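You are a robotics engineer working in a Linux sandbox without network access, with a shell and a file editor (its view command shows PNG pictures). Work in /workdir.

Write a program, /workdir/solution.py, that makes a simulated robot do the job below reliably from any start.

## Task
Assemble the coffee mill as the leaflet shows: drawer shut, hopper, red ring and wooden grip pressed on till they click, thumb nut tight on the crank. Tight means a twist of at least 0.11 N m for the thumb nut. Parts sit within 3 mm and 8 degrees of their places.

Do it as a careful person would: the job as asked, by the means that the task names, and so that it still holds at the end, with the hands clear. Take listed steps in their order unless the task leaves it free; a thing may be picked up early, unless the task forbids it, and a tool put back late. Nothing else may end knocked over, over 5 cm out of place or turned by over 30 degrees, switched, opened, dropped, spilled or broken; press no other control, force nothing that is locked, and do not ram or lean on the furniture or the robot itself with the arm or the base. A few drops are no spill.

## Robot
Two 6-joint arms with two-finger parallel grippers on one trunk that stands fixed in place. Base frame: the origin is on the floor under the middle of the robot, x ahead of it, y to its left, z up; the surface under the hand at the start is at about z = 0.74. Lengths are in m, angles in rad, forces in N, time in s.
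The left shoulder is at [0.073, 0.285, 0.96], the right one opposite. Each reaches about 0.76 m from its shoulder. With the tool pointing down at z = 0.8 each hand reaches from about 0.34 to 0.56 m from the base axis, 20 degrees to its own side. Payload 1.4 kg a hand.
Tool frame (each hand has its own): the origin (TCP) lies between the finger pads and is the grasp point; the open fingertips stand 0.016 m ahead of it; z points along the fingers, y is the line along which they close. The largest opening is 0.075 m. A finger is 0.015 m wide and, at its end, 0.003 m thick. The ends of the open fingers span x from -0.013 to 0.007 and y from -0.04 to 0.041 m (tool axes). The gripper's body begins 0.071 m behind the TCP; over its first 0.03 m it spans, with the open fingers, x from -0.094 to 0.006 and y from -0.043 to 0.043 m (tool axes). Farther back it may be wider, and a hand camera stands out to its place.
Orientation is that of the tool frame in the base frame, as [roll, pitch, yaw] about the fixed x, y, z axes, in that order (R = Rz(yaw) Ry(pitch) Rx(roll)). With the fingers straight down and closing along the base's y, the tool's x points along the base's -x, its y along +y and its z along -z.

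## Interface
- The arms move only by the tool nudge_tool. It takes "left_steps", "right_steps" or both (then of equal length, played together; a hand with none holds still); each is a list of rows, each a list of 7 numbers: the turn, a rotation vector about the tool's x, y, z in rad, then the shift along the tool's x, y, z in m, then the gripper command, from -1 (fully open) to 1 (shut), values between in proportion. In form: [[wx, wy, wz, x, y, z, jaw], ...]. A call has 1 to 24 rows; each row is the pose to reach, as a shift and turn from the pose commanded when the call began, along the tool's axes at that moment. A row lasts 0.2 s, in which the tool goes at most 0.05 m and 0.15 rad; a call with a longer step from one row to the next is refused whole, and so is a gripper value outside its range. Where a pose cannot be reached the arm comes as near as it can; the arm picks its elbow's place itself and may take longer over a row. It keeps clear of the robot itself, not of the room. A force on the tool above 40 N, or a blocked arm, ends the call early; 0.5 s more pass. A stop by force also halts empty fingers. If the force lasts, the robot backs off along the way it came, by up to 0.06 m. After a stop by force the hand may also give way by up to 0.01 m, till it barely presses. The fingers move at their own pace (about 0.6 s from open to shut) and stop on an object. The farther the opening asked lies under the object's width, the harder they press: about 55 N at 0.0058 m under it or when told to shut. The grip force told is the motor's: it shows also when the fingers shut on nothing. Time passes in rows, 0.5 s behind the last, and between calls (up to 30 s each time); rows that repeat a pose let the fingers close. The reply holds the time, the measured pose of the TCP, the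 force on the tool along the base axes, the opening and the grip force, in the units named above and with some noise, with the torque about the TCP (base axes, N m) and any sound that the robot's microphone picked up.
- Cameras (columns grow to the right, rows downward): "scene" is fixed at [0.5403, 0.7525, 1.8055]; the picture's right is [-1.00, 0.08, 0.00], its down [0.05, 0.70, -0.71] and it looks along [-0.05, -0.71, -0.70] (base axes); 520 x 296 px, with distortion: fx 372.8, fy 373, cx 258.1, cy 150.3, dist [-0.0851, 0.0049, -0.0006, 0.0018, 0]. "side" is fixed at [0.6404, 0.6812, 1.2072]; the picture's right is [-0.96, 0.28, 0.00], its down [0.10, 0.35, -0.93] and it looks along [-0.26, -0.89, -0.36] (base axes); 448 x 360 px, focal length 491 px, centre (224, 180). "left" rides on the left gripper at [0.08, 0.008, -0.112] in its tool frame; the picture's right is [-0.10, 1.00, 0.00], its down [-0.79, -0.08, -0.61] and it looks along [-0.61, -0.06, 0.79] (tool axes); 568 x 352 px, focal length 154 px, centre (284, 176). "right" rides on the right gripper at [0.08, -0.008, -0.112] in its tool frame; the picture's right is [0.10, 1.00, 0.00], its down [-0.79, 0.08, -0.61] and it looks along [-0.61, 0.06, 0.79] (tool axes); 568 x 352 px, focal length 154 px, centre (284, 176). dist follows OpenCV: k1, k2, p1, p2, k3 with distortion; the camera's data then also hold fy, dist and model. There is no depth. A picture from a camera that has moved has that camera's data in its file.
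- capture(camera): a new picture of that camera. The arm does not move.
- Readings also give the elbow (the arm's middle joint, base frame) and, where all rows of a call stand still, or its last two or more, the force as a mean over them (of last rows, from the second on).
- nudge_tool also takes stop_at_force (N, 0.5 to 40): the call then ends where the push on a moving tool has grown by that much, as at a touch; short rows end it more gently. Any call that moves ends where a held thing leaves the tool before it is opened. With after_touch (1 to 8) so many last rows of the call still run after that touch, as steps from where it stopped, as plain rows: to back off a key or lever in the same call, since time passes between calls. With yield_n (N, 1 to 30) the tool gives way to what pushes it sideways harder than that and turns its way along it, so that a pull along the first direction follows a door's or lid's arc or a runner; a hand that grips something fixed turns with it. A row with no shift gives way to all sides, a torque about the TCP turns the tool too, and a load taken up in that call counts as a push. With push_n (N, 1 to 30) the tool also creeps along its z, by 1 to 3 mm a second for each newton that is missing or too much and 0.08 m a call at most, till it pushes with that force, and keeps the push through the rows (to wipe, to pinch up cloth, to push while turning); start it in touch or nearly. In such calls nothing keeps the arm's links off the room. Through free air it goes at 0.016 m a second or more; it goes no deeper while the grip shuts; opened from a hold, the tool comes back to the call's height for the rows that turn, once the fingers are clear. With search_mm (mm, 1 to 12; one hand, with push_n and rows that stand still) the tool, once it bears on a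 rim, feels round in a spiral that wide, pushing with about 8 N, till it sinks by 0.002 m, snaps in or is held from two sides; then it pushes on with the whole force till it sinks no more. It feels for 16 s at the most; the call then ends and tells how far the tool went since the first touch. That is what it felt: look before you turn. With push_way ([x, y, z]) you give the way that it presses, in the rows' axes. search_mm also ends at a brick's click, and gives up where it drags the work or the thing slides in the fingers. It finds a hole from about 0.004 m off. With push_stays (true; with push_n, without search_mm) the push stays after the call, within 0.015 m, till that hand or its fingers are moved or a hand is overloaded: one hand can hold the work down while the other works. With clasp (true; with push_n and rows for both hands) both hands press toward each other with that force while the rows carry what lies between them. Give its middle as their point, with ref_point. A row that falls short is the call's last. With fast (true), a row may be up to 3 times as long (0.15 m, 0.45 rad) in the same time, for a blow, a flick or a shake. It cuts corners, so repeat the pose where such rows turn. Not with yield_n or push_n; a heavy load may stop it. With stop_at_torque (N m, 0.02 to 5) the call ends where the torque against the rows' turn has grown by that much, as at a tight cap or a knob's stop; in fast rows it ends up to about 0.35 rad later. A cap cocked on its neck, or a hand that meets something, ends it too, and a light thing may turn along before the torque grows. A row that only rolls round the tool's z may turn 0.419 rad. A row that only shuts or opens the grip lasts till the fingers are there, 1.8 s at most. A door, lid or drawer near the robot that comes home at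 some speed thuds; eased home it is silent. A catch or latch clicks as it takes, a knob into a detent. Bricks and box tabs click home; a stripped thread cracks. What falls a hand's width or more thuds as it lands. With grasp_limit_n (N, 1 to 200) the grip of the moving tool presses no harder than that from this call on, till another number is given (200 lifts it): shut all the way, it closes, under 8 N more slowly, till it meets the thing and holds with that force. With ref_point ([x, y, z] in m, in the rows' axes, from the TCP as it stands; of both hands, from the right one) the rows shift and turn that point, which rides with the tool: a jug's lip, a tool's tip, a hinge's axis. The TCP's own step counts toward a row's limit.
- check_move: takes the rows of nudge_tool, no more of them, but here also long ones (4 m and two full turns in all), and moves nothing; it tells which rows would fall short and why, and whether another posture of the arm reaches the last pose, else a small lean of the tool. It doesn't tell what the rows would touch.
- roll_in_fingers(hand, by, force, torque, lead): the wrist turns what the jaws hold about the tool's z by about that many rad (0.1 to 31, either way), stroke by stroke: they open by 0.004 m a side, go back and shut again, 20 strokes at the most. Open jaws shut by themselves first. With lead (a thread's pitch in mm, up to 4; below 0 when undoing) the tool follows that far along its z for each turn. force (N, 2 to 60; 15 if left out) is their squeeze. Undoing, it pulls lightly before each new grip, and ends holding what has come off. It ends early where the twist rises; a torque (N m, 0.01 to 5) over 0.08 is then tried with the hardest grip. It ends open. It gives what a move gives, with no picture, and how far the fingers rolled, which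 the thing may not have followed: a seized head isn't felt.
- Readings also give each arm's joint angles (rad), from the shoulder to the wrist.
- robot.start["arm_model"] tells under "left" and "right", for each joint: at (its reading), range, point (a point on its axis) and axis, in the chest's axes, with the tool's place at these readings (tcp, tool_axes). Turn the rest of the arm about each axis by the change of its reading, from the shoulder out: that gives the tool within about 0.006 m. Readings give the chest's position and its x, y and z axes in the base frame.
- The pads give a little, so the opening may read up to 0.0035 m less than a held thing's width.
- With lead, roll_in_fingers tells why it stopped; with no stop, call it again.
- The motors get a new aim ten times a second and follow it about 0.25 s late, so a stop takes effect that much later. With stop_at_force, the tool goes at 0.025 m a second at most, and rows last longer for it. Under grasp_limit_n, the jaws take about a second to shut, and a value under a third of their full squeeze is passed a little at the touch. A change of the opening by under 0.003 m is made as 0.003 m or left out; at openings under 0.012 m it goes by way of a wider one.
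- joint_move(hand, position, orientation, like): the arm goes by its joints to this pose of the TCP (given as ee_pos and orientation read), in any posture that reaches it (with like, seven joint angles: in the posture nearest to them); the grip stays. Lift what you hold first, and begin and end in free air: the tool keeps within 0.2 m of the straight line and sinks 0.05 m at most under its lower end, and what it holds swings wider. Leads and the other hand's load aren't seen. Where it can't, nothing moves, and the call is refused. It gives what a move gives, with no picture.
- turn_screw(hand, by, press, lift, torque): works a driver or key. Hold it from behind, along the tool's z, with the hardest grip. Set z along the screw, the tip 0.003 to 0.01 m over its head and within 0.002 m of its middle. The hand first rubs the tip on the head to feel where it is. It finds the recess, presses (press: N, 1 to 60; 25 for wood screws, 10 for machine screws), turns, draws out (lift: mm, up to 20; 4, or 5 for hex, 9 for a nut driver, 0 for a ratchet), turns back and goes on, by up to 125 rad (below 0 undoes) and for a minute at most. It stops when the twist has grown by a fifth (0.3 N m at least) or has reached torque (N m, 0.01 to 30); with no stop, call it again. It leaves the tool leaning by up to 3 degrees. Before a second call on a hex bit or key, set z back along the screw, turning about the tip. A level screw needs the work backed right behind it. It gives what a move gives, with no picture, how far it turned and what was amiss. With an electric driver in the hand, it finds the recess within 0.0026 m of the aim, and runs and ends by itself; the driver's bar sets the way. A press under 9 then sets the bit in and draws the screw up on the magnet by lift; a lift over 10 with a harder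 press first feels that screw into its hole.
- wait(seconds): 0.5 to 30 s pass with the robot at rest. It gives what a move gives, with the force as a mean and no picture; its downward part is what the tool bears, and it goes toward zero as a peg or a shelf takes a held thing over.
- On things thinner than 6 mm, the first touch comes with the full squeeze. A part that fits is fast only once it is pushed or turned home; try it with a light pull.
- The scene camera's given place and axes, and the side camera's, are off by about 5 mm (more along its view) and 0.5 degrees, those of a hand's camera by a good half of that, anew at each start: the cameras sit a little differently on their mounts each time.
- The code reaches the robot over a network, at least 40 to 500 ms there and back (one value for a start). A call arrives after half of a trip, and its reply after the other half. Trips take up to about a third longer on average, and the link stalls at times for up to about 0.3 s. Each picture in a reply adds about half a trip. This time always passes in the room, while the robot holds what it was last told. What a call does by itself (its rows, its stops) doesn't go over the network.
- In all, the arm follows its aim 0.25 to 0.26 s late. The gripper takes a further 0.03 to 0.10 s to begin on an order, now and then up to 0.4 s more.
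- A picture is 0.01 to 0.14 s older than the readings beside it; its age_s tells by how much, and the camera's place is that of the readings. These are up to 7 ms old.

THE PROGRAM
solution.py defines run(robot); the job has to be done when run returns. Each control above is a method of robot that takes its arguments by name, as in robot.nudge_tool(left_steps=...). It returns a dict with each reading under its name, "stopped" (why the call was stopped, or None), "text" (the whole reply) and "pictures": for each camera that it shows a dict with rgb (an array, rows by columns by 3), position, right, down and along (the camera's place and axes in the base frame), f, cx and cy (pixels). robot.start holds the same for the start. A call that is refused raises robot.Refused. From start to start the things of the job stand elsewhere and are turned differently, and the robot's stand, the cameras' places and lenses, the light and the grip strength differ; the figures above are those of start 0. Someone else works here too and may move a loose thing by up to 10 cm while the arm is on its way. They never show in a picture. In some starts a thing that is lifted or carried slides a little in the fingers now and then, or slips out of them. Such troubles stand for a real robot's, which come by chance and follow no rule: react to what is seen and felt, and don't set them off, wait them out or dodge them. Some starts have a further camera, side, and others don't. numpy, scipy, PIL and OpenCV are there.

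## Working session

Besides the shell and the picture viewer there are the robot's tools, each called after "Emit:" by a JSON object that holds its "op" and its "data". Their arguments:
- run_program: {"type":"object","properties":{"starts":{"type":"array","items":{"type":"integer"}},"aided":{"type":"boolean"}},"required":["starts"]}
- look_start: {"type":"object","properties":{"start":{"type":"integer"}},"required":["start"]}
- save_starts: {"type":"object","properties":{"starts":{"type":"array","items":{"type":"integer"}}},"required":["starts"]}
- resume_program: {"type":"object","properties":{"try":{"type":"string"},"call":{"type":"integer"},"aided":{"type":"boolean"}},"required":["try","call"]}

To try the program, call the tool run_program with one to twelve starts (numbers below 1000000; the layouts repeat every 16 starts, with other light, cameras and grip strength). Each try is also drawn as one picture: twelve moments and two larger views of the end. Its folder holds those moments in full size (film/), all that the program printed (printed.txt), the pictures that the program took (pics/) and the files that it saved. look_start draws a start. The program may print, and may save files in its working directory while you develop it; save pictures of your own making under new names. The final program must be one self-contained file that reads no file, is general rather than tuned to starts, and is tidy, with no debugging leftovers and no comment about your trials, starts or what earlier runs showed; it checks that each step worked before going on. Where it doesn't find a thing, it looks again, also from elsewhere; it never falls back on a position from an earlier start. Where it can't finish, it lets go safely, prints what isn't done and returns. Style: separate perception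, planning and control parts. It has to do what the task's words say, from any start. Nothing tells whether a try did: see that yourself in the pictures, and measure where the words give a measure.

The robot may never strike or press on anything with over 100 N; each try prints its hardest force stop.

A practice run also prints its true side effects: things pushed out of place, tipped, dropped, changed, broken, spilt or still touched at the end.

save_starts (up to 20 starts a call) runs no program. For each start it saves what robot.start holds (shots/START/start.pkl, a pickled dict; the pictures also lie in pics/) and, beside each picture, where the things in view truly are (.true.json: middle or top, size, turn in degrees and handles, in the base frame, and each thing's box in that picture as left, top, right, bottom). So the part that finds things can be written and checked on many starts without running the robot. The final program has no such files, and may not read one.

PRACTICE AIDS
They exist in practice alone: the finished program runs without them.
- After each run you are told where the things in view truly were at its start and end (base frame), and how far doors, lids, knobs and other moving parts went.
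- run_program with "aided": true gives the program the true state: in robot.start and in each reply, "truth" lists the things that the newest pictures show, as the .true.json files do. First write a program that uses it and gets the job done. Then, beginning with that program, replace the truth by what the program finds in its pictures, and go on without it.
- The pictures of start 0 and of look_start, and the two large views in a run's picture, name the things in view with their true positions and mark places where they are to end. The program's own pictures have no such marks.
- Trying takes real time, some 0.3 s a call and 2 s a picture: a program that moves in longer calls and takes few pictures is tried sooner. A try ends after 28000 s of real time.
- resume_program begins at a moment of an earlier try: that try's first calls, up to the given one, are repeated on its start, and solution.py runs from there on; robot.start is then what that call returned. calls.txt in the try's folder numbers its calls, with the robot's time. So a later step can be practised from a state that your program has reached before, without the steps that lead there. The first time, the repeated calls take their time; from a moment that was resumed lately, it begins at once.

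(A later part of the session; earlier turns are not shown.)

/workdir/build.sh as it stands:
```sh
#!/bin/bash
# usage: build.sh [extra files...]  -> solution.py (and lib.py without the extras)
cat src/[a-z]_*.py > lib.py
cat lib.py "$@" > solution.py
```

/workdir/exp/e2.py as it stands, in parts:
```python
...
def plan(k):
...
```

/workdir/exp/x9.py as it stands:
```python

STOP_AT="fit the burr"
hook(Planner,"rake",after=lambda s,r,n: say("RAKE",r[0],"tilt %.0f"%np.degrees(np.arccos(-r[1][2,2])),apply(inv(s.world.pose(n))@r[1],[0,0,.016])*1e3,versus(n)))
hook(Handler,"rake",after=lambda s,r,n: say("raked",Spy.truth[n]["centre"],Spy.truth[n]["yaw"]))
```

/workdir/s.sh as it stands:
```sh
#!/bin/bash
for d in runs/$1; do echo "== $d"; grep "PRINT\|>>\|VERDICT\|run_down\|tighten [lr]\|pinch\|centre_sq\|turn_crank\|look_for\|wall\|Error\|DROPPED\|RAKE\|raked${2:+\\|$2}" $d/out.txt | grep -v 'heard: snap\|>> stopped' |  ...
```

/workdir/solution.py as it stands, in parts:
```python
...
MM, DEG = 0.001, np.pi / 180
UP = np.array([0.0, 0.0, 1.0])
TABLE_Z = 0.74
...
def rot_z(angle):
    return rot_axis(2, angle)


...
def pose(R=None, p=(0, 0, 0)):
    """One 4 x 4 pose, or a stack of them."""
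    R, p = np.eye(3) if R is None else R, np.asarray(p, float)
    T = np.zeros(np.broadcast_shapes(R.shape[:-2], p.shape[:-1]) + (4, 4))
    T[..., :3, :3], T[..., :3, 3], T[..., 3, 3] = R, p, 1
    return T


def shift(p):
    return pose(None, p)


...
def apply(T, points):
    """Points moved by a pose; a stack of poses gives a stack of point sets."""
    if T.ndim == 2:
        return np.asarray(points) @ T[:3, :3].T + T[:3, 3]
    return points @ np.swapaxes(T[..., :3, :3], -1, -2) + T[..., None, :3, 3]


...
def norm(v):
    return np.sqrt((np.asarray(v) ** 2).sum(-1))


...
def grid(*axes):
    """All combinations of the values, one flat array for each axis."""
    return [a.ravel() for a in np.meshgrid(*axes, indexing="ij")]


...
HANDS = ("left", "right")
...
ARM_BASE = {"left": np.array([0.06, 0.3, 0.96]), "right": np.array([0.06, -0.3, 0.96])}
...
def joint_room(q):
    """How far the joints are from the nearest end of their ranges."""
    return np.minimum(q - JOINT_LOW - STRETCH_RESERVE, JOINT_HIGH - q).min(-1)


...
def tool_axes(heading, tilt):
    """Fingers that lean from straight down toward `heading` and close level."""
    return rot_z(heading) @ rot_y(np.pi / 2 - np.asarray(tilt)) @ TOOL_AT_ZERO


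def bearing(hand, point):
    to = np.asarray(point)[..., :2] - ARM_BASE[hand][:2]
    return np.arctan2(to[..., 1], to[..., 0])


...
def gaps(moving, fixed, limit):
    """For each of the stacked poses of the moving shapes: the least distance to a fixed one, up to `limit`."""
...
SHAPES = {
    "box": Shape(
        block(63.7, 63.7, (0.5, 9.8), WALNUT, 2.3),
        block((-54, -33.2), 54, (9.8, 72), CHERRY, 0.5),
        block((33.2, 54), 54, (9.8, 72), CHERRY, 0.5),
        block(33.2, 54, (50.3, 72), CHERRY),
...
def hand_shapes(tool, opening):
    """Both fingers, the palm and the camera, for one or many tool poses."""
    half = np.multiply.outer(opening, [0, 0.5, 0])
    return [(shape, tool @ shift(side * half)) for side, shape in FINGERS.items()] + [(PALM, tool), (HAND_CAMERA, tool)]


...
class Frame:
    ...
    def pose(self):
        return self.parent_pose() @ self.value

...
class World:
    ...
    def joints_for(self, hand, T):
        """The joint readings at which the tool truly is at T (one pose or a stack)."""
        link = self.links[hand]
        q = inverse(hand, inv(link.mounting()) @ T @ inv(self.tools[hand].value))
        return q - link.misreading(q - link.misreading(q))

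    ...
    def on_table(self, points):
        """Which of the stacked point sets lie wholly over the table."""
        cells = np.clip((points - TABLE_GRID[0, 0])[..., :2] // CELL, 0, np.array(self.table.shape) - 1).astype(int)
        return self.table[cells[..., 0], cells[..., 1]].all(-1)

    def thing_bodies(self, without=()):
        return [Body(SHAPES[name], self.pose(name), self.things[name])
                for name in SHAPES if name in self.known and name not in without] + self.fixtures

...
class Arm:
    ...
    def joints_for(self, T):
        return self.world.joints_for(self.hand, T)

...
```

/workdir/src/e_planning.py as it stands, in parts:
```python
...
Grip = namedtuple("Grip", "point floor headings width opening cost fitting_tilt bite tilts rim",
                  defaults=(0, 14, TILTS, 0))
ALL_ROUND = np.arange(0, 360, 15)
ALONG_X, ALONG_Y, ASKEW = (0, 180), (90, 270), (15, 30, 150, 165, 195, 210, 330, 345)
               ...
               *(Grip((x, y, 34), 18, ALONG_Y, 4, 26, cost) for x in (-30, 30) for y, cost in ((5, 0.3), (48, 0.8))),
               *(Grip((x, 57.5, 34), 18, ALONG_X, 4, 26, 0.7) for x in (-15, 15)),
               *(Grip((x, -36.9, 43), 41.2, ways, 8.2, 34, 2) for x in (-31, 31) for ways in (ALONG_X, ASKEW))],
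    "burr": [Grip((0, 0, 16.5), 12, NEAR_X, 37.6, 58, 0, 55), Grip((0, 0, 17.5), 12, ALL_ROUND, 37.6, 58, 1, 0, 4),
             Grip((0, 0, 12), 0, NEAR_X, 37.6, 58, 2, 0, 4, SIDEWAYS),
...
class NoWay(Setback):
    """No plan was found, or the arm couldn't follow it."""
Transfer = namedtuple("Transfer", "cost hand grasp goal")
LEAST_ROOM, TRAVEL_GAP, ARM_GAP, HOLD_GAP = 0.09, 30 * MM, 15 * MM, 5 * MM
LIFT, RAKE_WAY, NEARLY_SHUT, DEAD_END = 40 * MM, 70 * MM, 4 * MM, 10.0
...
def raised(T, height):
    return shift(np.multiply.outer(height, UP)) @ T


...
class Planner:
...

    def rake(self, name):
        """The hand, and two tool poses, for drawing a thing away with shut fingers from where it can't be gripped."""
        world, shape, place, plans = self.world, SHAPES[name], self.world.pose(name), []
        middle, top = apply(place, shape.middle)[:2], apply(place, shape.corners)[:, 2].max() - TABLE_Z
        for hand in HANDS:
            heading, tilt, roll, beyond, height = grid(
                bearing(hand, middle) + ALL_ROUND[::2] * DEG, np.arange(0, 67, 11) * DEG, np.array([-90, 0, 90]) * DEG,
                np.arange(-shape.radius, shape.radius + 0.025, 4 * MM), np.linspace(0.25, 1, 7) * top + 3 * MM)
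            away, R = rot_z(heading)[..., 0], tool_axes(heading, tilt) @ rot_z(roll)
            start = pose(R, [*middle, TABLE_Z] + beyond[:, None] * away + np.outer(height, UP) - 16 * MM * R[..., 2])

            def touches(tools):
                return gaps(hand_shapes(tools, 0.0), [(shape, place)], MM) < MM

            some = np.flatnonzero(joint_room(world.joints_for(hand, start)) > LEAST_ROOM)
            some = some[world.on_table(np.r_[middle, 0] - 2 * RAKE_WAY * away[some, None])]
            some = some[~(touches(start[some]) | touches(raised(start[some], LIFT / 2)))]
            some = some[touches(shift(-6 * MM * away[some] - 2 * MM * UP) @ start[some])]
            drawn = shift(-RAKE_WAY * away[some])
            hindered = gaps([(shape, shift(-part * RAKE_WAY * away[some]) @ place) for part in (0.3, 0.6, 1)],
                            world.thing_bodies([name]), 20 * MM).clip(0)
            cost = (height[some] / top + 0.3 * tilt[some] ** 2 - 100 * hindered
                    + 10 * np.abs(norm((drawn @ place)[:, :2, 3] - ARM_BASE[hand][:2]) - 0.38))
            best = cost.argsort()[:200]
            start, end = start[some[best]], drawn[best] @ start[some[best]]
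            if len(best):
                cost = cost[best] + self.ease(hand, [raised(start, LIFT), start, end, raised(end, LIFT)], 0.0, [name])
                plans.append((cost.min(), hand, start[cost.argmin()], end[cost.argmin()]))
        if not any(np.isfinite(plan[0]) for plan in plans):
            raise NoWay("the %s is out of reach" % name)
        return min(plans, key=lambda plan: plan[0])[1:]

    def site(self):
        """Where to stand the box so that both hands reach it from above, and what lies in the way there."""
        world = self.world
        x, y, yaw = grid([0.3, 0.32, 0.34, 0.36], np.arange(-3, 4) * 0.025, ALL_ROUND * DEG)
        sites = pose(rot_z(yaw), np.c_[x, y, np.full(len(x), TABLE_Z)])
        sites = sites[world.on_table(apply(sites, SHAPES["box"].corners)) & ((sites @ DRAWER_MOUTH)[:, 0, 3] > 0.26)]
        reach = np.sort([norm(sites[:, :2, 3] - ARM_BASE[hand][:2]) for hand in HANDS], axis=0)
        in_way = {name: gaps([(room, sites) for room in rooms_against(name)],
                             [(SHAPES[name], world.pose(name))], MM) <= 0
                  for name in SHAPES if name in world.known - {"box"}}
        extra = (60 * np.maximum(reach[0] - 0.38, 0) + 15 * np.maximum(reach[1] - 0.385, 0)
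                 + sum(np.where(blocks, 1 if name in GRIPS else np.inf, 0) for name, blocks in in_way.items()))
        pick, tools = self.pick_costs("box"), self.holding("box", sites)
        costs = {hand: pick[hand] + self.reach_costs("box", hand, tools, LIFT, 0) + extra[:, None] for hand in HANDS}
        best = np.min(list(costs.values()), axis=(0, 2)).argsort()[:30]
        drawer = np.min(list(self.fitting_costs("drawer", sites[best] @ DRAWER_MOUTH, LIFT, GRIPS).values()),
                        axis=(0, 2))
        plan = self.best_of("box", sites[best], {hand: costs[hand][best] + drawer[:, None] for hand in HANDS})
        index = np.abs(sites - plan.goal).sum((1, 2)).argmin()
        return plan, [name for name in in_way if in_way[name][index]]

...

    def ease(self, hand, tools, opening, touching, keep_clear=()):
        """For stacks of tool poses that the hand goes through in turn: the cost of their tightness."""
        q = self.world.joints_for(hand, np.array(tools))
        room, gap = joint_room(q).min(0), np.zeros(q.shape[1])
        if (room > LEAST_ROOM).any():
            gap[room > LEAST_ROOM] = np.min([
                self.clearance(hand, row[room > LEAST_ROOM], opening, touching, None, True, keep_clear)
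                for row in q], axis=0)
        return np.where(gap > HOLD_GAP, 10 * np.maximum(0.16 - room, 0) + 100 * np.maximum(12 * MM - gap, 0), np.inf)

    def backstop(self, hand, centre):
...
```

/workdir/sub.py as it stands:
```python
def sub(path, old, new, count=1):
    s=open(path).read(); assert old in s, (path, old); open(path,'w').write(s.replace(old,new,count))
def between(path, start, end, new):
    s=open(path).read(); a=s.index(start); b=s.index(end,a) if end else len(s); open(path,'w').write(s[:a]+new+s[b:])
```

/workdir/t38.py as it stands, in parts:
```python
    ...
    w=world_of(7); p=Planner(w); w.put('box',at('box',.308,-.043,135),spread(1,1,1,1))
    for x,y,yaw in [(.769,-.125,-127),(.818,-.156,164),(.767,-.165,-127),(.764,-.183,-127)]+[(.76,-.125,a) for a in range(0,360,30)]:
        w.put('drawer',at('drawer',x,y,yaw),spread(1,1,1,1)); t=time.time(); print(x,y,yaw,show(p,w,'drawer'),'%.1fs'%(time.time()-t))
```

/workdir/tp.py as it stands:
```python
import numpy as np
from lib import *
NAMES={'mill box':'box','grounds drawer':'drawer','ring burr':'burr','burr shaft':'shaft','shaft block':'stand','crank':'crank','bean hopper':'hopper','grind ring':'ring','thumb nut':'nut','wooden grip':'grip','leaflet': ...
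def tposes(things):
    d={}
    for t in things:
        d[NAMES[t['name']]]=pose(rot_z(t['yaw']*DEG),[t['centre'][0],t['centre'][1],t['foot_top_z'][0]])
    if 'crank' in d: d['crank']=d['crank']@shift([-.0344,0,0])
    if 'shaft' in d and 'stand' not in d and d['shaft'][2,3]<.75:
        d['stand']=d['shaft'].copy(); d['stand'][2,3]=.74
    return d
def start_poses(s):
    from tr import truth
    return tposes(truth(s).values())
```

```bash
cd /workdir && python - <<'E'
from hd import *
sub(E,"""               *(Grip((x, 57.5, 34), 18, ALONG_X, 4, 26, 0.7) for x in (-15, 15)),
               *(Grip((x, -36.9, 43), 41.2, ways, 8.2, 34, 2) for x in (-31, 31) for ways in (ALONG_X, ASKEW))],
""","""               *(Grip((x, 57.5, 34), 18, ALONG_X, 4, 26, 0.7) for x in (-15, 15))],
""")
between(E,"    def rake(self, name):","    def site(self):",'''    def rake(self, name):
        """The hand, and two tool poses, for drawing a thing away with shut fingers from where it can't be gripped."""
        world, shape, place, plans = self.world, SHAPES[name], self.world.pose(name), []
        middle, top = apply(place, shape.middle)[:2], apply(place, shape.corners)[:, 2].max() - TABLE_Z

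        def touches(tools):
            return gaps(hand_shapes(tools, 0.0), [(shape, place)], MM) < MM

        for hand in HANDS:
            heading, tilt, roll, beyond, height = grid(
                bearing(hand, middle) + ALL_ROUND * DEG, np.arange(0, 67, 11) * DEG, np.array([-90, 0, 90]) * DEG,
                np.arange(-shape.radius, shape.radius + 0.025, 4 * MM), np.linspace(0.25, 1, 7) * top + 3 * MM)
            away, R = rot_z(heading)[..., 0], tool_axes(heading, tilt) @ rot_z(roll)
            start = pose(R, [*middle, TABLE_Z] + beyond[:, None] * away + np.outer(height, UP) - 16 * MM * R[..., 2])
            some = np.flatnonzero(joint_room(world.joints_for(hand, start)) > LEAST_ROOM)
            some = some[world.on_table(np.r_[middle, 0] - 2 * RAKE_WAY * away[some, None])]
            some = some[~(touches(start[some]) | touches(raised(start[some], LIFT / 2)))]
            some = some[touches(shift(-6 * MM * away[some] - 2 * MM * UP) @ start[some])]
            draw = shift(-RAKE_WAY * np.linspace(0, 1, 8)[:, None, None] * away[some])
            hooked = touches(draw[1] @ raised(start[some], 4 * MM))
            hindered = gaps([(shape, T @ place) for T in draw[2:]], world.thing_bodies([name]), 20 * MM).clip(0)
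            cost = (height[some] / top + 0.3 * tilt[some] ** 2 - hooked - 100 * hindered
                    + 10 * np.abs(norm((draw[-1] @ place)[:, :2, 3] - ARM_BASE[hand][:2]) - 0.38))
            best = cost.argsort()[:300]
            if len(best):
                way = draw[:, best] @ start[some[best]]
                cost = cost[best] + self.ease(hand, [*way, *raised(way[[0, -1]], LIFT)], 0.0, [name], least=RAKE_GAP)
                plans.append((cost.min(), hand, *way[[0, -1], cost.argmin()]))
        if not any(np.isfinite(plan[0]) for plan in plans):
            raise NoWay("the %s is out of reach" % name)
        return min(plans, key=lambda plan: plan[0])[1:]

''')
sub(E,"def ease(self, hand, tools, opening, touching, keep_clear=()):","def ease(self, hand, tools, opening, touching, keep_clear=(), least=HOLD_GAP):")
sub(E,"""        return np.where(gap > HOLD_GAP, 10 * np.maximum(0.16 - room, 0) + 100 * np.maximum(12 * MM - gap, 0), np.inf)
""","""        cost = 10 * np.maximum(0.16 - room, 0) + 100 * np.maximum(2.4 * least - gap, 0)
        return np.where(gap > least, cost, np.inf)
""")
sub(E,"LEAST_ROOM, TRAVEL_GAP, ARM_GAP, HOLD_GAP = 0.09, 30 * MM, 15 * MM, 5 * MM","LEAST_ROOM, TRAVEL_GAP, ARM_GAP, RAKE_GAP, HOLD_GAP = 0.09, 30 * MM, 15 * MM, 10 * MM, 5 * MM")
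E
sed -n '/def rake/,/def site/p' src/e_planning.py | tail -8; ./build.sh; cp v/final_041.py solution.py
sed -i 's/(.764,-.183,-127)\]/(.764,-.183,-127),(.828,-.113,-172),(.811,-.192,148),(.751,-.171,147)]/' t38.py; python t38.py
```

```text
                way = draw[:, best] @ start[some[best]]
                cost = cost[best] + self.ease(hand, [*way, *raised(way[[0, -1]], LIFT)], 0.0, [name], least=RAKE_GAP)
                plans.append((cost.min(), hand, *way[[0, -1], cost.argmin()]))
        if not any(np.isfinite(plan[0]) for plan in plans):
            raise NoWay("the %s is out of reach" % name)
        return min(plans, key=lambda plan: plan[0])[1:]

    def site(self):
0.769 -0.125 -127 grasp inf w12 | rake right tilt 55 roll 55 tip [ 22. -18.  43.] way [-68. -17.] room 0.48 2.5s
0.818 -0.156 164 grasp inf w12 | rake right tilt 66 roll 66 tip [22. 11. 43.] way [-69. -13.] room 0.18 1.1s
0.767 -0.165 -127 grasp inf w12 | rake right tilt 55 roll 0 tip [ 11. -17.  43.] way [-70.   5.] room 0.14 2.0s
0.764 -0.183 -127 grasp inf w12 | rake right tilt 55 roll 0 tip [ 11. -17.  43.] way [-70.   7.] room 0.24 2.0s
0.828 -0.113 -172 grasp inf w12 | the drawer is out of reach 0.8s
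0.811 -0.192 148 grasp inf w12 | rake right tilt 55 roll -55 tip [18. 26. 43.] way [-64. -28.] room 0.28 1.1s
0.751 -0.171 147 grasp inf w12 | rake right tilt 44 roll 44 tip [ 9.  8. 31.] way [-69. -13.] room 0.26 2.2s
0.76 -0.125 0 grasp inf w12 | rake right tilt 55 roll 55 tip [-18. -10.  43.] way [-61. -34.] room 0.21 1.8s
0.76 -0.125 30 grasp inf w12 | rake right tilt 55 roll -55 tip [-12.  -0.  37.] way [-61. -34.] room 0.34 1.8s
0.76 -0.125 60 grasp inf w12 | rake right tilt 44 roll -44 tip [-17.  10.  37.] way [-61. -34.] room 0.21 1.8s
0.76 -0.125 90 grasp inf w12 | rake right tilt 55 roll -55 tip [-16.  28.  37.] way [-61. -34.] room 0.33 2.1s
0.76 -0.125 120 grasp inf w12 | rake right tilt 44 roll 44 tip [10. 34. 31.] way [-68. -17.] room 0.33 2.1s
0.76 -0.125 150 grasp inf w12 | rake right tilt 55 roll 0 tip [14. 14. 37.] way [-68. -17.] room 0.23 2.0s
0.76 -0.125 180 grasp inf w12 | rake right tilt 55 roll 55 tip [12.  3. 37.] way [-68. -17.] room 0.40 1.7s
0.76 -0.125 210 grasp inf w12 | rake right tilt 55 roll -55 tip [12. -1. 37.] way [-61. -34.] room 0.34 1.7s
0.76 -0.125 240 grasp inf w12 | rake right tilt 44 roll 44 tip [ 20. -21.  43.] way [-68. -17.] room 0.22 1.8s
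0.76 -0.125 270 grasp inf w12 | rake right tilt 55 roll 55 tip [ 10. -18.  43.] way [-61. -34.] room 0.21 1.8s
0.76 -0.125 300 grasp inf w12 | rake right tilt 55 roll 55 tip [ -4. -16.  43.] way [-68. -17.] room 0.45 1.8s
0.76 -0.125 330 grasp inf w12 | rake right tilt 55 roll -55 tip [-10. -18.  43.] way [-61. -34.] room 0.34 1.9s
```

```bash
cd /workdir && ./build.sh exp/dbg.py exp/x9.py && python -c "import ast;ast.parse(open('solution.py').read())"
```

```text
(no output)
```

Emit:
{"op": "run_program", "data": {"starts": [7,23,39,55,71,87], "aided": true}}

```text
start 7: the program ran to its end; ended at 397 s after 165 calls; force stops 0; side effects: none; picture: runs/043_start7/film.png
truly, at the start (base frame, m): mill box middle [0.494, -0.118, 0.788], turned 152.0 degrees; grounds drawer middle [0.769, -0.125, 0.762], turned -127.0 degrees; ring burr middle [0.665, -0.245, 0.75], turned 32.0 degrees; burr shaft middle [0.669, -0.043, 0.807], turned -124.0 degrees; crank middle [0.547, -0.311, 0.752], turned -71.0 degrees; bean hopper middle [0.338, -0.38, 0.77], turned 135.0 degrees; grind ring middle [0.45, -0.273, 0.747], turned 33.0 degrees; thumb nut middle [0.464, -0.548, 0.749], turned -58.0 degrees; wooden grip middle [0.56, -0.416, 0.758], turned -158.0 degrees
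truly, at the end (base frame, m): mill box middle [0.326, -0.027, 0.788], turned 135.0 degrees; grounds drawer middle [0.34, -0.013, 0.772], turned 135.0 degrees; ring burr middle [0.665, -0.245, 0.75], turned 32.0 degrees; burr shaft middle [0.669, -0.043, 0.807], turned -124.0 degrees; crank middle [0.547, -0.311, 0.752], turned -71.0 degrees; bean hopper middle [0.338, -0.38, 0.77], turned 135.0 degrees; grind ring middle [0.45, -0.273, 0.747], turned 33.0 degrees; thumb nut middle [0.464, -0.548, 0.749], turned -58.0 degrees; wooden grip middle [0.56, -0.416, 0.758], turned -158.0 degrees; shaft block middle [0.669, -0.043, 0.751], turned -124.0 degrees

start 23: the program ran to its end; ended at 269 s after 133 calls; force stops 0; side effects: none; picture: runs/043_start23/film.png
truly, at the start (base frame, m): mill box middle [0.494, -0.117, 0.788], turned 152.0 degrees; grounds drawer middle [0.769, -0.125, 0.762], turned -127.0 degrees; ring burr middle [0.665, -0.245, 0.75], turned 32.0 degrees; burr shaft middle [0.669, -0.043, 0.807], turned -124.0 degrees; crank middle [0.547, -0.311, 0.752], turned -71.0 degrees; bean hopper middle [0.338, -0.38, 0.77], turned 135.0 degrees; grind ring middle [0.45, -0.273, 0.747], turned 33.0 degrees; thumb nut middle [0.464, -0.548, 0.749], turned -58.0 degrees; wooden grip middle [0.56, -0.415, 0.758], turned -158.0 degrees
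truly, at the end (base frame, m): mill box middle [0.331, -0.026, 0.788], turned 135.0 degrees; grounds drawer middle [0.346, -0.012, 0.772], turned 135.0 degrees; ring burr middle [0.665, -0.245, 0.75], turned 32.0 degrees; burr shaft middle [0.669, -0.043, 0.807], turned -124.0 degrees; crank middle [0.547, -0.311, 0.752], turned -71.0 degrees; bean hopper middle [0.338, -0.38, 0.77], turned 135.0 degrees; grind ring middle [0.45, -0.273, 0.747], turned 33.0 degrees; thumb nut middle [0.464, -0.548, 0.749], turned -58.0 degrees; wooden grip middle [0.56, -0.415, 0.758], turned -158.0 degrees; shaft block middle [0.669, -0.043, 0.751], turned -124.0 degrees

start 39: the program ran to its end; ended at 321 s after 150 calls; force stops 0; side effects: none; picture: runs/043_start39/film.png
truly, at the start (base frame, m): mill box middle [0.494, -0.118, 0.788], turned 152.0 degrees; grounds drawer middle [0.769, -0.125, 0.762], turned -127.0 degrees; ring burr middle [0.665, -0.245, 0.75], turned 32.0 degrees; burr shaft middle [0.669, -0.043, 0.807], turned -124.0 degrees; crank middle [0.547, -0.311, 0.752], turned -71.0 degrees; bean hopper middle [0.338, -0.38, 0.77], turned 135.0 degrees; grind ring middle [0.45, -0.273, 0.747], turned 33.0 degrees; thumb nut middle [0.464, -0.548, 0.749], turned -58.0 degrees; wooden grip middle [0.56, -0.416, 0.758], turned -158.0 degrees
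truly, at the end (base frame, m): mill box middle [0.325, -0.024, 0.788], turned 135.0 degrees; grounds drawer middle [0.339, -0.009, 0.772], turned 135.0 degrees; ring burr middle [0.665, -0.245, 0.75], turned 32.0 degrees; burr shaft middle [0.669, -0.043, 0.807], turned -124.0 degrees; crank middle [0.547, -0.311, 0.752], turned -71.0 degrees; bean hopper middle [0.338, -0.38, 0.77], turned 135.0 degrees; grind ring middle [0.45, -0.273, 0.747], turned 33.0 degrees; thumb nut middle [0.464, -0.548, 0.749], turned -58.0 degrees; wooden grip middle [0.56, -0.416, 0.758], turned -158.0 degrees; shaft block middle [0.669, -0.043, 0.751], turned -124.0 degrees

start 55: the program ran to its end; ended at 287 s after 144 calls; force stops 0; side effects: none; picture: runs/043_start55/film.png
truly, at the start (base frame, m): mill box middle [0.494, -0.118, 0.788], turned 152.0 degrees; grounds drawer middle [0.769, -0.125, 0.762], turned -127.0 degrees; ring burr middle [0.665, -0.245, 0.75], turned 32.0 degrees; burr shaft middle [0.669, -0.043, 0.807], turned -124.0 degrees; crank middle [0.547, -0.311, 0.752], turned -71.0 degrees; bean hopper middle [0.338, -0.38, 0.77], turned 135.0 degrees; grind ring middle [0.45, -0.273, 0.747], turned 33.0 degrees; thumb nut middle [0.464, -0.548, 0.749], turned -58.0 degrees; wooden grip middle [0.56, -0.416, 0.758], turned -158.0 degrees
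truly, at the end (base frame, m): mill box middle [0.31, -0.043, 0.788], turned 134.0 degrees; grounds drawer middle [0.326, -0.03, 0.772], turned 134.0 degrees; ring burr middle [0.665, -0.245, 0.75], turned 32.0 degrees; burr shaft middle [0.669, -0.043, 0.807], turned -124.0 degrees; crank middle [0.547, -0.311, 0.752], turned -71.0 degrees; bean hopper middle [0.338, -0.38, 0.77], turned 135.0 degrees; grind ring middle [0.45, -0.273, 0.747], turned 33.0 degrees; thumb nut middle [0.464, -0.548, 0.749], turned -58.0 degrees; wooden grip middle [0.56, -0.416, 0.758], turned -158.0 degrees; shaft block middle [0.669, -0.043, 0.751], turned -124.0 degrees

start 71: the program ran to its end; ended at 326 s after 145 calls; force stops 0; side effects: none; picture: runs/043_start71/film.png
truly, at the start (base frame, m): mill box middle [0.494, -0.117, 0.788], turned 152.0 degrees; grounds drawer middle [0.769, -0.125, 0.762], turned -127.0 degrees; ring burr middle [0.665, -0.245, 0.75], turned 32.0 degrees; burr shaft middle [0.669, -0.043, 0.807], turned -124.0 degrees; crank middle [0.547, -0.311, 0.752], turned -71.0 degrees; bean hopper middle [0.338, -0.38, 0.77], turned 135.0 degrees; grind ring middle [0.45, -0.273, 0.747], turned 33.0 degrees; thumb nut middle [0.464, -0.548, 0.749], turned -58.0 degrees; wooden grip middle [0.56, -0.415, 0.758], turned -158.0 degrees
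truly, at the end (base frame, m): mill box middle [0.322, -0.028, 0.788], turned 134.0 degrees; grounds drawer middle [0.338, -0.014, 0.772], turned 134.0 degrees; ring burr middle [0.665, -0.245, 0.75], turned 32.0 degrees; burr shaft middle [0.669, -0.043, 0.807], turned -124.0 degrees; crank middle [0.547, -0.311, 0.752], turned -71.0 degrees; bean hopper middle [0.338, -0.38, 0.77], turned 135.0 degrees; grind ring middle [0.45, -0.273, 0.747], turned 33.0 degrees; thumb nut middle [0.464, -0.548, 0.749], turned -58.0 degrees; wooden grip middle [0.56, -0.415, 0.758], turned -158.0 degrees; shaft block middle [0.669, -0.043, 0.751], turned -124.0 degrees

start 87: the program ran to its end; ended at 351 s after 151 calls; force stops 0; side effects: none; picture: runs/043_start87/film.png
truly, at the start (base frame, m): mill box middle [0.494, -0.118, 0.788], turned 152.0 degrees; grounds drawer middle [0.769, -0.125, 0.762], turned -127.0 degrees; ring burr middle [0.665, -0.245, 0.75], turned 32.0 degrees; burr shaft middle [0.669, -0.043, 0.807], turned -124.0 degrees; crank middle [0.547, -0.311, 0.752], turned -71.0 degrees; bean hopper middle [0.338, -0.38, 0.77], turned 135.0 degrees; grind ring middle [0.45, -0.273, 0.747], turned 33.0 degrees; thumb nut middle [0.464, -0.548, 0.749], turned -58.0 degrees; wooden grip middle [0.56, -0.416, 0.758], turned -158.0 degrees
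truly, at the end (base frame, m): mill box middle [0.328, -0.024, 0.788], turned 134.0 degrees; grounds drawer middle [0.343, -0.011, 0.772], turned 134.0 degrees; ring burr middle [0.665, -0.245, 0.75], turned 32.0 degrees; burr shaft middle [0.669, -0.043, 0.807], turned -124.0 degrees; crank middle [0.547, -0.311, 0.752], turned -71.0 degrees; bean hopper middle [0.338, -0.38, 0.77], turned 135.0 degrees; grind ring middle [0.45, -0.273, 0.747], turned 33.0 degrees; thumb nut middle [0.464, -0.548, 0.749], turned -58.0 degrees; wooden grip middle [0.56, -0.416, 0.758], turned -158.0 degrees; shaft block middle [0.669, -0.043, 0.751], turned -124.0 degrees
```

```bash
cd /workdir && cp v/final_041.py solution.py; W=170 ./s.sh '043_*' 'PICK'
```

```text
== runs/043_start23
 28 PICK box right cost 0.5 tilt 12 width 55 from [ 488.4 -114.9] goal [320. -25. 740.] yaw 135
 48 RAKE right tilt 55 [ 21.8 -18.1 42.7] drawer e-t [-5.1 4. 0.7] yaw 0 tilt 0/0 foot 0
 54 raked [0.704, -0.146, 0.762] -137.0
 54 !! shut the drawer: no grasp for the drawer where it was
 61 PICK drawer right cost 2.5 tilt 48 width 12 from [ 697.9 -142.3] goal [540.3 119.9 740. ] yaw -120
 87 PICK drawer left cost 0.3 tilt 12 width 12 from [543.2 119.5] goal [419.9 71.8 750.9] yaw 135
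133 VERDICT dr -1,-21,10/0/0 bu -391,-81,0/77/0 sh -251,-227,5/11/0 ho -255,245,0/0/0 ri -259,91,0/0/0 cr -354,49,0/154/0 nu -463,275,0/0/0 gr -437,113,0/0/0
133 wall 238 cpu 34
== runs/043_start39
 28 PICK box right cost 0.5 tilt 12 width 55 from [ 492. -119.7] goal [320. -25. 740.] yaw 135
 51 RAKE right tilt 55 [ 21.8 -18.2 42.7] drawer e-t [-1.1 -2.6 0.7] yaw 0 tilt 0/0 foot 0
 57 raked [0.715, -0.135, 0.762] -125.0
 57 !! shut the drawer: no grasp for the drawer where it was
 64 RAKE right tilt 44 [ 6.2 -5.6 25.7] drawer e-t [-2.3 -2.6 0.7] yaw -0 tilt 0/0 foot 0
 72 raked [0.656, -0.151, 0.762] -128.0
 72 !! shut the drawer: no grasp for the drawer where it was
 79 PICK drawer right cost 1.2 tilt 44 width 12 from [ 653. -153.9] goal [540. 29.7 740. ] yaw 180
104 PICK drawer left cost 0.1 tilt 18 width 12 from [541.6 30.3] goal [417.7 69.6 750.9] yaw 135
150 VERDICT dr 1,-21,10/0/0 bu -397,-84,0/77/0 sh -257,-230,5/11/0 ho -261,243,0/0/0 ri -264,88,0/0/0 cr -360,46,0/154/0 nu -469,272,0/0/0 gr -443,111,0/0/0
150 wall 275 cpu 41
== runs/043_start55
 28 PICK box right cost 0.6 tilt 12 width 55 from [ 488.9 -122.9] goal [300. -50. 740.] yaw 135
 47 RAKE right tilt 55 [ 21.7 -18.3 42.7] drawer e-t [-4.2 -5.2 0.6] yaw 0 tilt 0/0 foot 0
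 54 raked [0.712, -0.135, 0.762] -124.0
 54 !! shut the drawer: no grasp for the drawer where it was
 61 RAKE right tilt 44 [ 6. -5.8 25.7] drawer e-t [-5.8 -5.6 0.7] yaw 0 tilt 0/0 foot 0
 69 raked [0.649, -0.152, 0.762] -127.0
 69 !! shut the drawer: no grasp for the drawer where it was
 76 PICK drawer right cost 1.0 tilt 42 width 12 from [ 644. -157.3] goal [510. 29.7 740. ] yaw 180
100 PICK drawer left cost 0.0 tilt 12 width 12 from [512.5 31. ] goal [398.2 46.1 751. ] yaw 135
144 VERDICT dr -2,-21,10/0/0 bu -392,-115,0/78/0 sh -249,-258,5/12/0 ho -262,214,0/1/0 ri -263,59,0/0/0 cr -357,16,0/155/0 nu -470,240,0/0/0 gr -442,79,0/0/0
144 wall 257 cpu 40
== runs/043_start7
 28 PICK box right cost 0.5 tilt 12 width 55 from [ 492. -114.5] goal [320. -25. 740.] yaw 135
 47 RAKE right tilt 55 [ 21.8 -18.1 42.7] drawer e-t [-1.6 4.4 0.7] yaw 1 tilt 0/0 foot 0
 55 raked [0.71, -0.138, 0.762] -125.0
 55 !! shut the drawer: no grasp for the drawer where it was
 62 RAKE right tilt 44 [ 0.1 -0.4 20. ] drawer e-t [-1.9 4.5 0.7] yaw -0 tilt 0/0 foot 0
 70 raked [0.651, -0.153, 0.762] -127.0
 70 !! shut the drawer: no grasp for the drawer where it was
 77 PICK drawer right cost 1.3 tilt 44 width 12 from [ 648.5 -148.7] goal [540. 29.7 740. ] yaw 180
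100 PICK drawer left cost 0.1 tilt 18 width 12 from [542.3 29.5] goal [418.4 71. 751. ] yaw 135
165 VERDICT dr -0,-20,10/0/0 bu -394,-86,0/77/0 sh -254,-231,5/11/0 ho -258,241,0/0/0 ri -262,86,0/0/0 cr -357,45,0/154/0 nu -466,271,0/0/0 gr -441,110,0/0/0
165 wall 338 cpu 39
== runs/043_start71
 28 PICK box right cost 0.5 tilt 12 width 55 from [ 496.8 -113.9] goal [320. -25. 740.] yaw 135
 48 RAKE right tilt 55 [ 21.8 -18.1 42.8] drawer e-t [3.2 5.3 0.5] yaw 0 tilt 0/0 foot 0
 56 raked [0.711, -0.136, 0.762] -124.0
 56 !! shut the drawer: no grasp for the drawer where it was
 63 RAKE right tilt 44 [ 3.1 -3.1 25.7] drawer e-t [2.6 4.8 0.7] yaw 0 tilt 0/0 foot 0
 70 raked [0.653, -0.15, 0.762] -127.0
 70 !! shut the drawer: no grasp for the drawer where it was
 77 PICK drawer right cost 1.2 tilt 46 width 12 from [ 655.8 -146. ] goal [540.2 119.7 740. ] yaw -150
101 PICK drawer left cost 0.1 tilt 12 width 12 from [542.9 121.4] goal [416.9 70.3 751. ] yaw 135
145 VERDICT dr -1,-21,10/0/0 bu -394,-96,0/78/0 sh -252,-239,5/12/0 ho -264,233,0/1/0 ri -265,78,0/0/0 cr -360,35,0/155/0 nu -473,259,0/0/0 gr -444,98,0/0/0
145 wall 276 cpu 40
== runs/043_start87
 28 PICK box right cost 0.5 tilt 12 width 55 from [ 492.6 -116.1] goal [320. -25. 740.] yaw 135
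 50 RAKE right tilt 55 [ 21.7 -18.2 42.7] drawer e-t [-0.8 3. 0.9] yaw 1 tilt 0/0 foot 0
 56 raked [0.71, -0.136, 0.762] -125.0
 56 !! shut the drawer: no grasp for the drawer where it was
 63 RAKE right tilt 44 [ 3.1 -3. 25.7] drawer e-t [-1.9 3.3 0.7] yaw 0 tilt 0/0 foot 0
 71 raked [0.651, -0.152, 0.762] -128.0
 71 !! shut the drawer: no grasp for the drawer where it was
 78 PICK drawer right cost 1.3 tilt 48 width 12 from [ 648.5 -149.5] goal [540.2 119.7 740. ] yaw -150
104 PICK drawer left cost 0.1 tilt 12 width 12 from [542.4 120. ] goal [419.2 72.1 751. ] yaw 135
151 VERDICT dr -1,-20,10/0/0 bu -393,-89,0/78/0 sh -251,-232,5/12/0 ho -263,240,0/1/0 ri -264,85,0/0/0 cr -359,42,0/155/0 nu -471,266,0/0/0 gr -443,105,0/0/0
151 wall 300 cpu 43
```

```bash
cd /workdir && grep -l "PICK drawer.*width 8 " runs/*/out.txt | tr '\n' ' '; echo; grep -l "RAKE" runs/*/out.txt | tr '\n' ' '; echo; ./build.sh; awk 'length>120' solution.py | wc -l; python -m pyflakes solution.py 2>&1 | head; grep -n "pickle\|open(\|truth\|debug\|TODO" solution.py | head; sed -n 1,40p solution.py; for n in 8 24 40; do ls shots/$n >/dev/null 2>&1 && echo has $n; done; cat dry.py | head -60
```

```text
runs/020_start7/out.txt runs/021_start7/out.txt runs/038_start23/out.txt runs/042_start23/out.txt runs/042_start55/out.txt 
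runs/022_start12/out.txt runs/022_start5/out.txt runs/022_start9/out.txt runs/042_start55/out.txt runs/043_start23/out.txt runs/043_start39/out.txt runs/043_start55/out.txt runs/043_start7/out.txt runs/043_start71/out.txt runs/043_start87/out.txt 
0
python3.13: No module named pyflakes
"""Assembles the coffee mill in the leaflet's order.

Drawer, ring burr, burr shaft, hopper, red ring, crank, thumb nut, wooden grip.

Geometry    poses, the arms' kinematics, solids and the shapes of the parts
Perception  finds the parts by colour, follows them by their outlines, calibrates the arms
Planning    grasps, places, viewpoints and paths that are in reach and touch nothing
Control     moves the soft arms exactly and presses with a known force
Assembly    the steps of the job, each with its check
"""
import contextlib
import functools
import itertools
from collections import Counter, namedtuple

import cv2
import numpy as np
from scipy.sparse.csgraph import dijkstra
from scipy.spatial import ConvexHull
from scipy.spatial.transform import Rotation

# ======================================================================================
# Geometry: poses
# ======================================================================================

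MM, DEG = 0.001, np.pi / 180
UP = np.array([0.0, 0.0, 1.0])
TABLE_Z = 0.74


def rot_axis(axis, angle):
    angle = np.asarray(angle, float)
    i, j = (axis + 1) % 3, (axis + 2) % 3
    R = np.zeros(angle.shape + (3, 3))
    R[..., axis, axis] = 1
    R[..., i, i] = R[..., j, j] = np.cos(angle)
    R[..., j, i] = np.sin(angle)
    R[..., i, j] = -R[..., j, i]
    return R

has 8
import sys,pickle,numpy as np
import solution as S
from tp import start_poses
class Fake:
    Refused=RuntimeError
    def __init__(s,n):
        s.start=pickle.load(open(f'shots/{n%16}/start.pkl','rb')); s.state={k:v for k,v in s.start.items() if k!='pictures'}; s.state.update(text='',stopped=None)
        s.cmd={h:S.read_pose(s.start,h) for h in S.HANDS}; s.width=.02
    def nudge_tool(s,**k):
        for h in S.HANDS:
            if h+'_steps' in k:
                r=k[h+'_steps'][-1]; T=s.cmd[h]=s.cmd[h]@S.pose(S.rot_exp(r[:3]),r[3:6])
                s.state.update({h+'_ee_pos':T[:3,3],h+'_orientation':S.Rotation.from_matrix(T[:3,:3]).as_euler('xyz'),h+'_grip_width':.0375*(1-r[6]) if r[6]<1 else s.width})
        return dict(s.state)
n=int(sys.argv[1]); fake=Fake(n)
def stock(s,*a):
    w=s.world
    for nm,T in start_poses(n%16).items():
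        if nm in S.SHAPES: w.put(nm,T,S.spread(1,1,1,1))
    w.put('shaft',w.pose('shaft'),S.spread(1,1,1,1),w.things['stand'])
    import os
    f=f'v/world{n%16+16}.pkl'
    if os.path.exists(f):
        d=pickle.load(open(f,'rb')); w.table=d['table']; w.fixtures=[S.Body(S.LEAFLET,T,None) for T in d['fix']]
S.Lookout.mend_spin=lambda *a:False; S.Lookout.take_stock=stock; S.Lookout.shoot=lambda *a:[]; S.Lookout.look=lambda *a:[]; S.STIFFNESS*=1e4; S.FRICTION_LAG*=1e-3
S.hook(S.Handler,'pick',before=lambda s,nm,p:setattr(fake,'width',p.grasp.width))
S.hook(S.Assembly,'shut_drawer',before=lambda s:setattr(fake,'width',0))
S.Wrench.twist=lambda s:1
def fc(s,dr=(0,)):
    T=s.world.pose('crank'); d=(s.backstop-T)[:2,3]; a=np.arctan2(d[1],d[0])+(.2 if s.other.hand=='left' else .37)
    if 'grip' in s.world.group('box'): a=S.yaw_of(s.world.pose('box'))
    s.world.put('crank',S.pose(S.rot_z(a)@S.rot_y(dr[-1]),T[:3,3]),np.ones(6),s.world.things['box']); s.handler.lookout.matches={'crank':1}; return a
S.Arm.press_home=lambda s:True
def pb(s,t,*a): fake.width=t; s.other.heard='snap'
S.hook(S.Wrench,'pinch',before=pb)
S.Wrench.find_crank=fc
S._out.append(open(f'v/dry{n}.txt','w')); S.Spy.dump=lambda s:S.say('cpu',S.time.process_time())
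S.run(fake)
```

```bash
cd /workdir && cp solution.py v/final_044.py && rm -rf src_044 && cp -r src src_044
```

```text
(no output)
```

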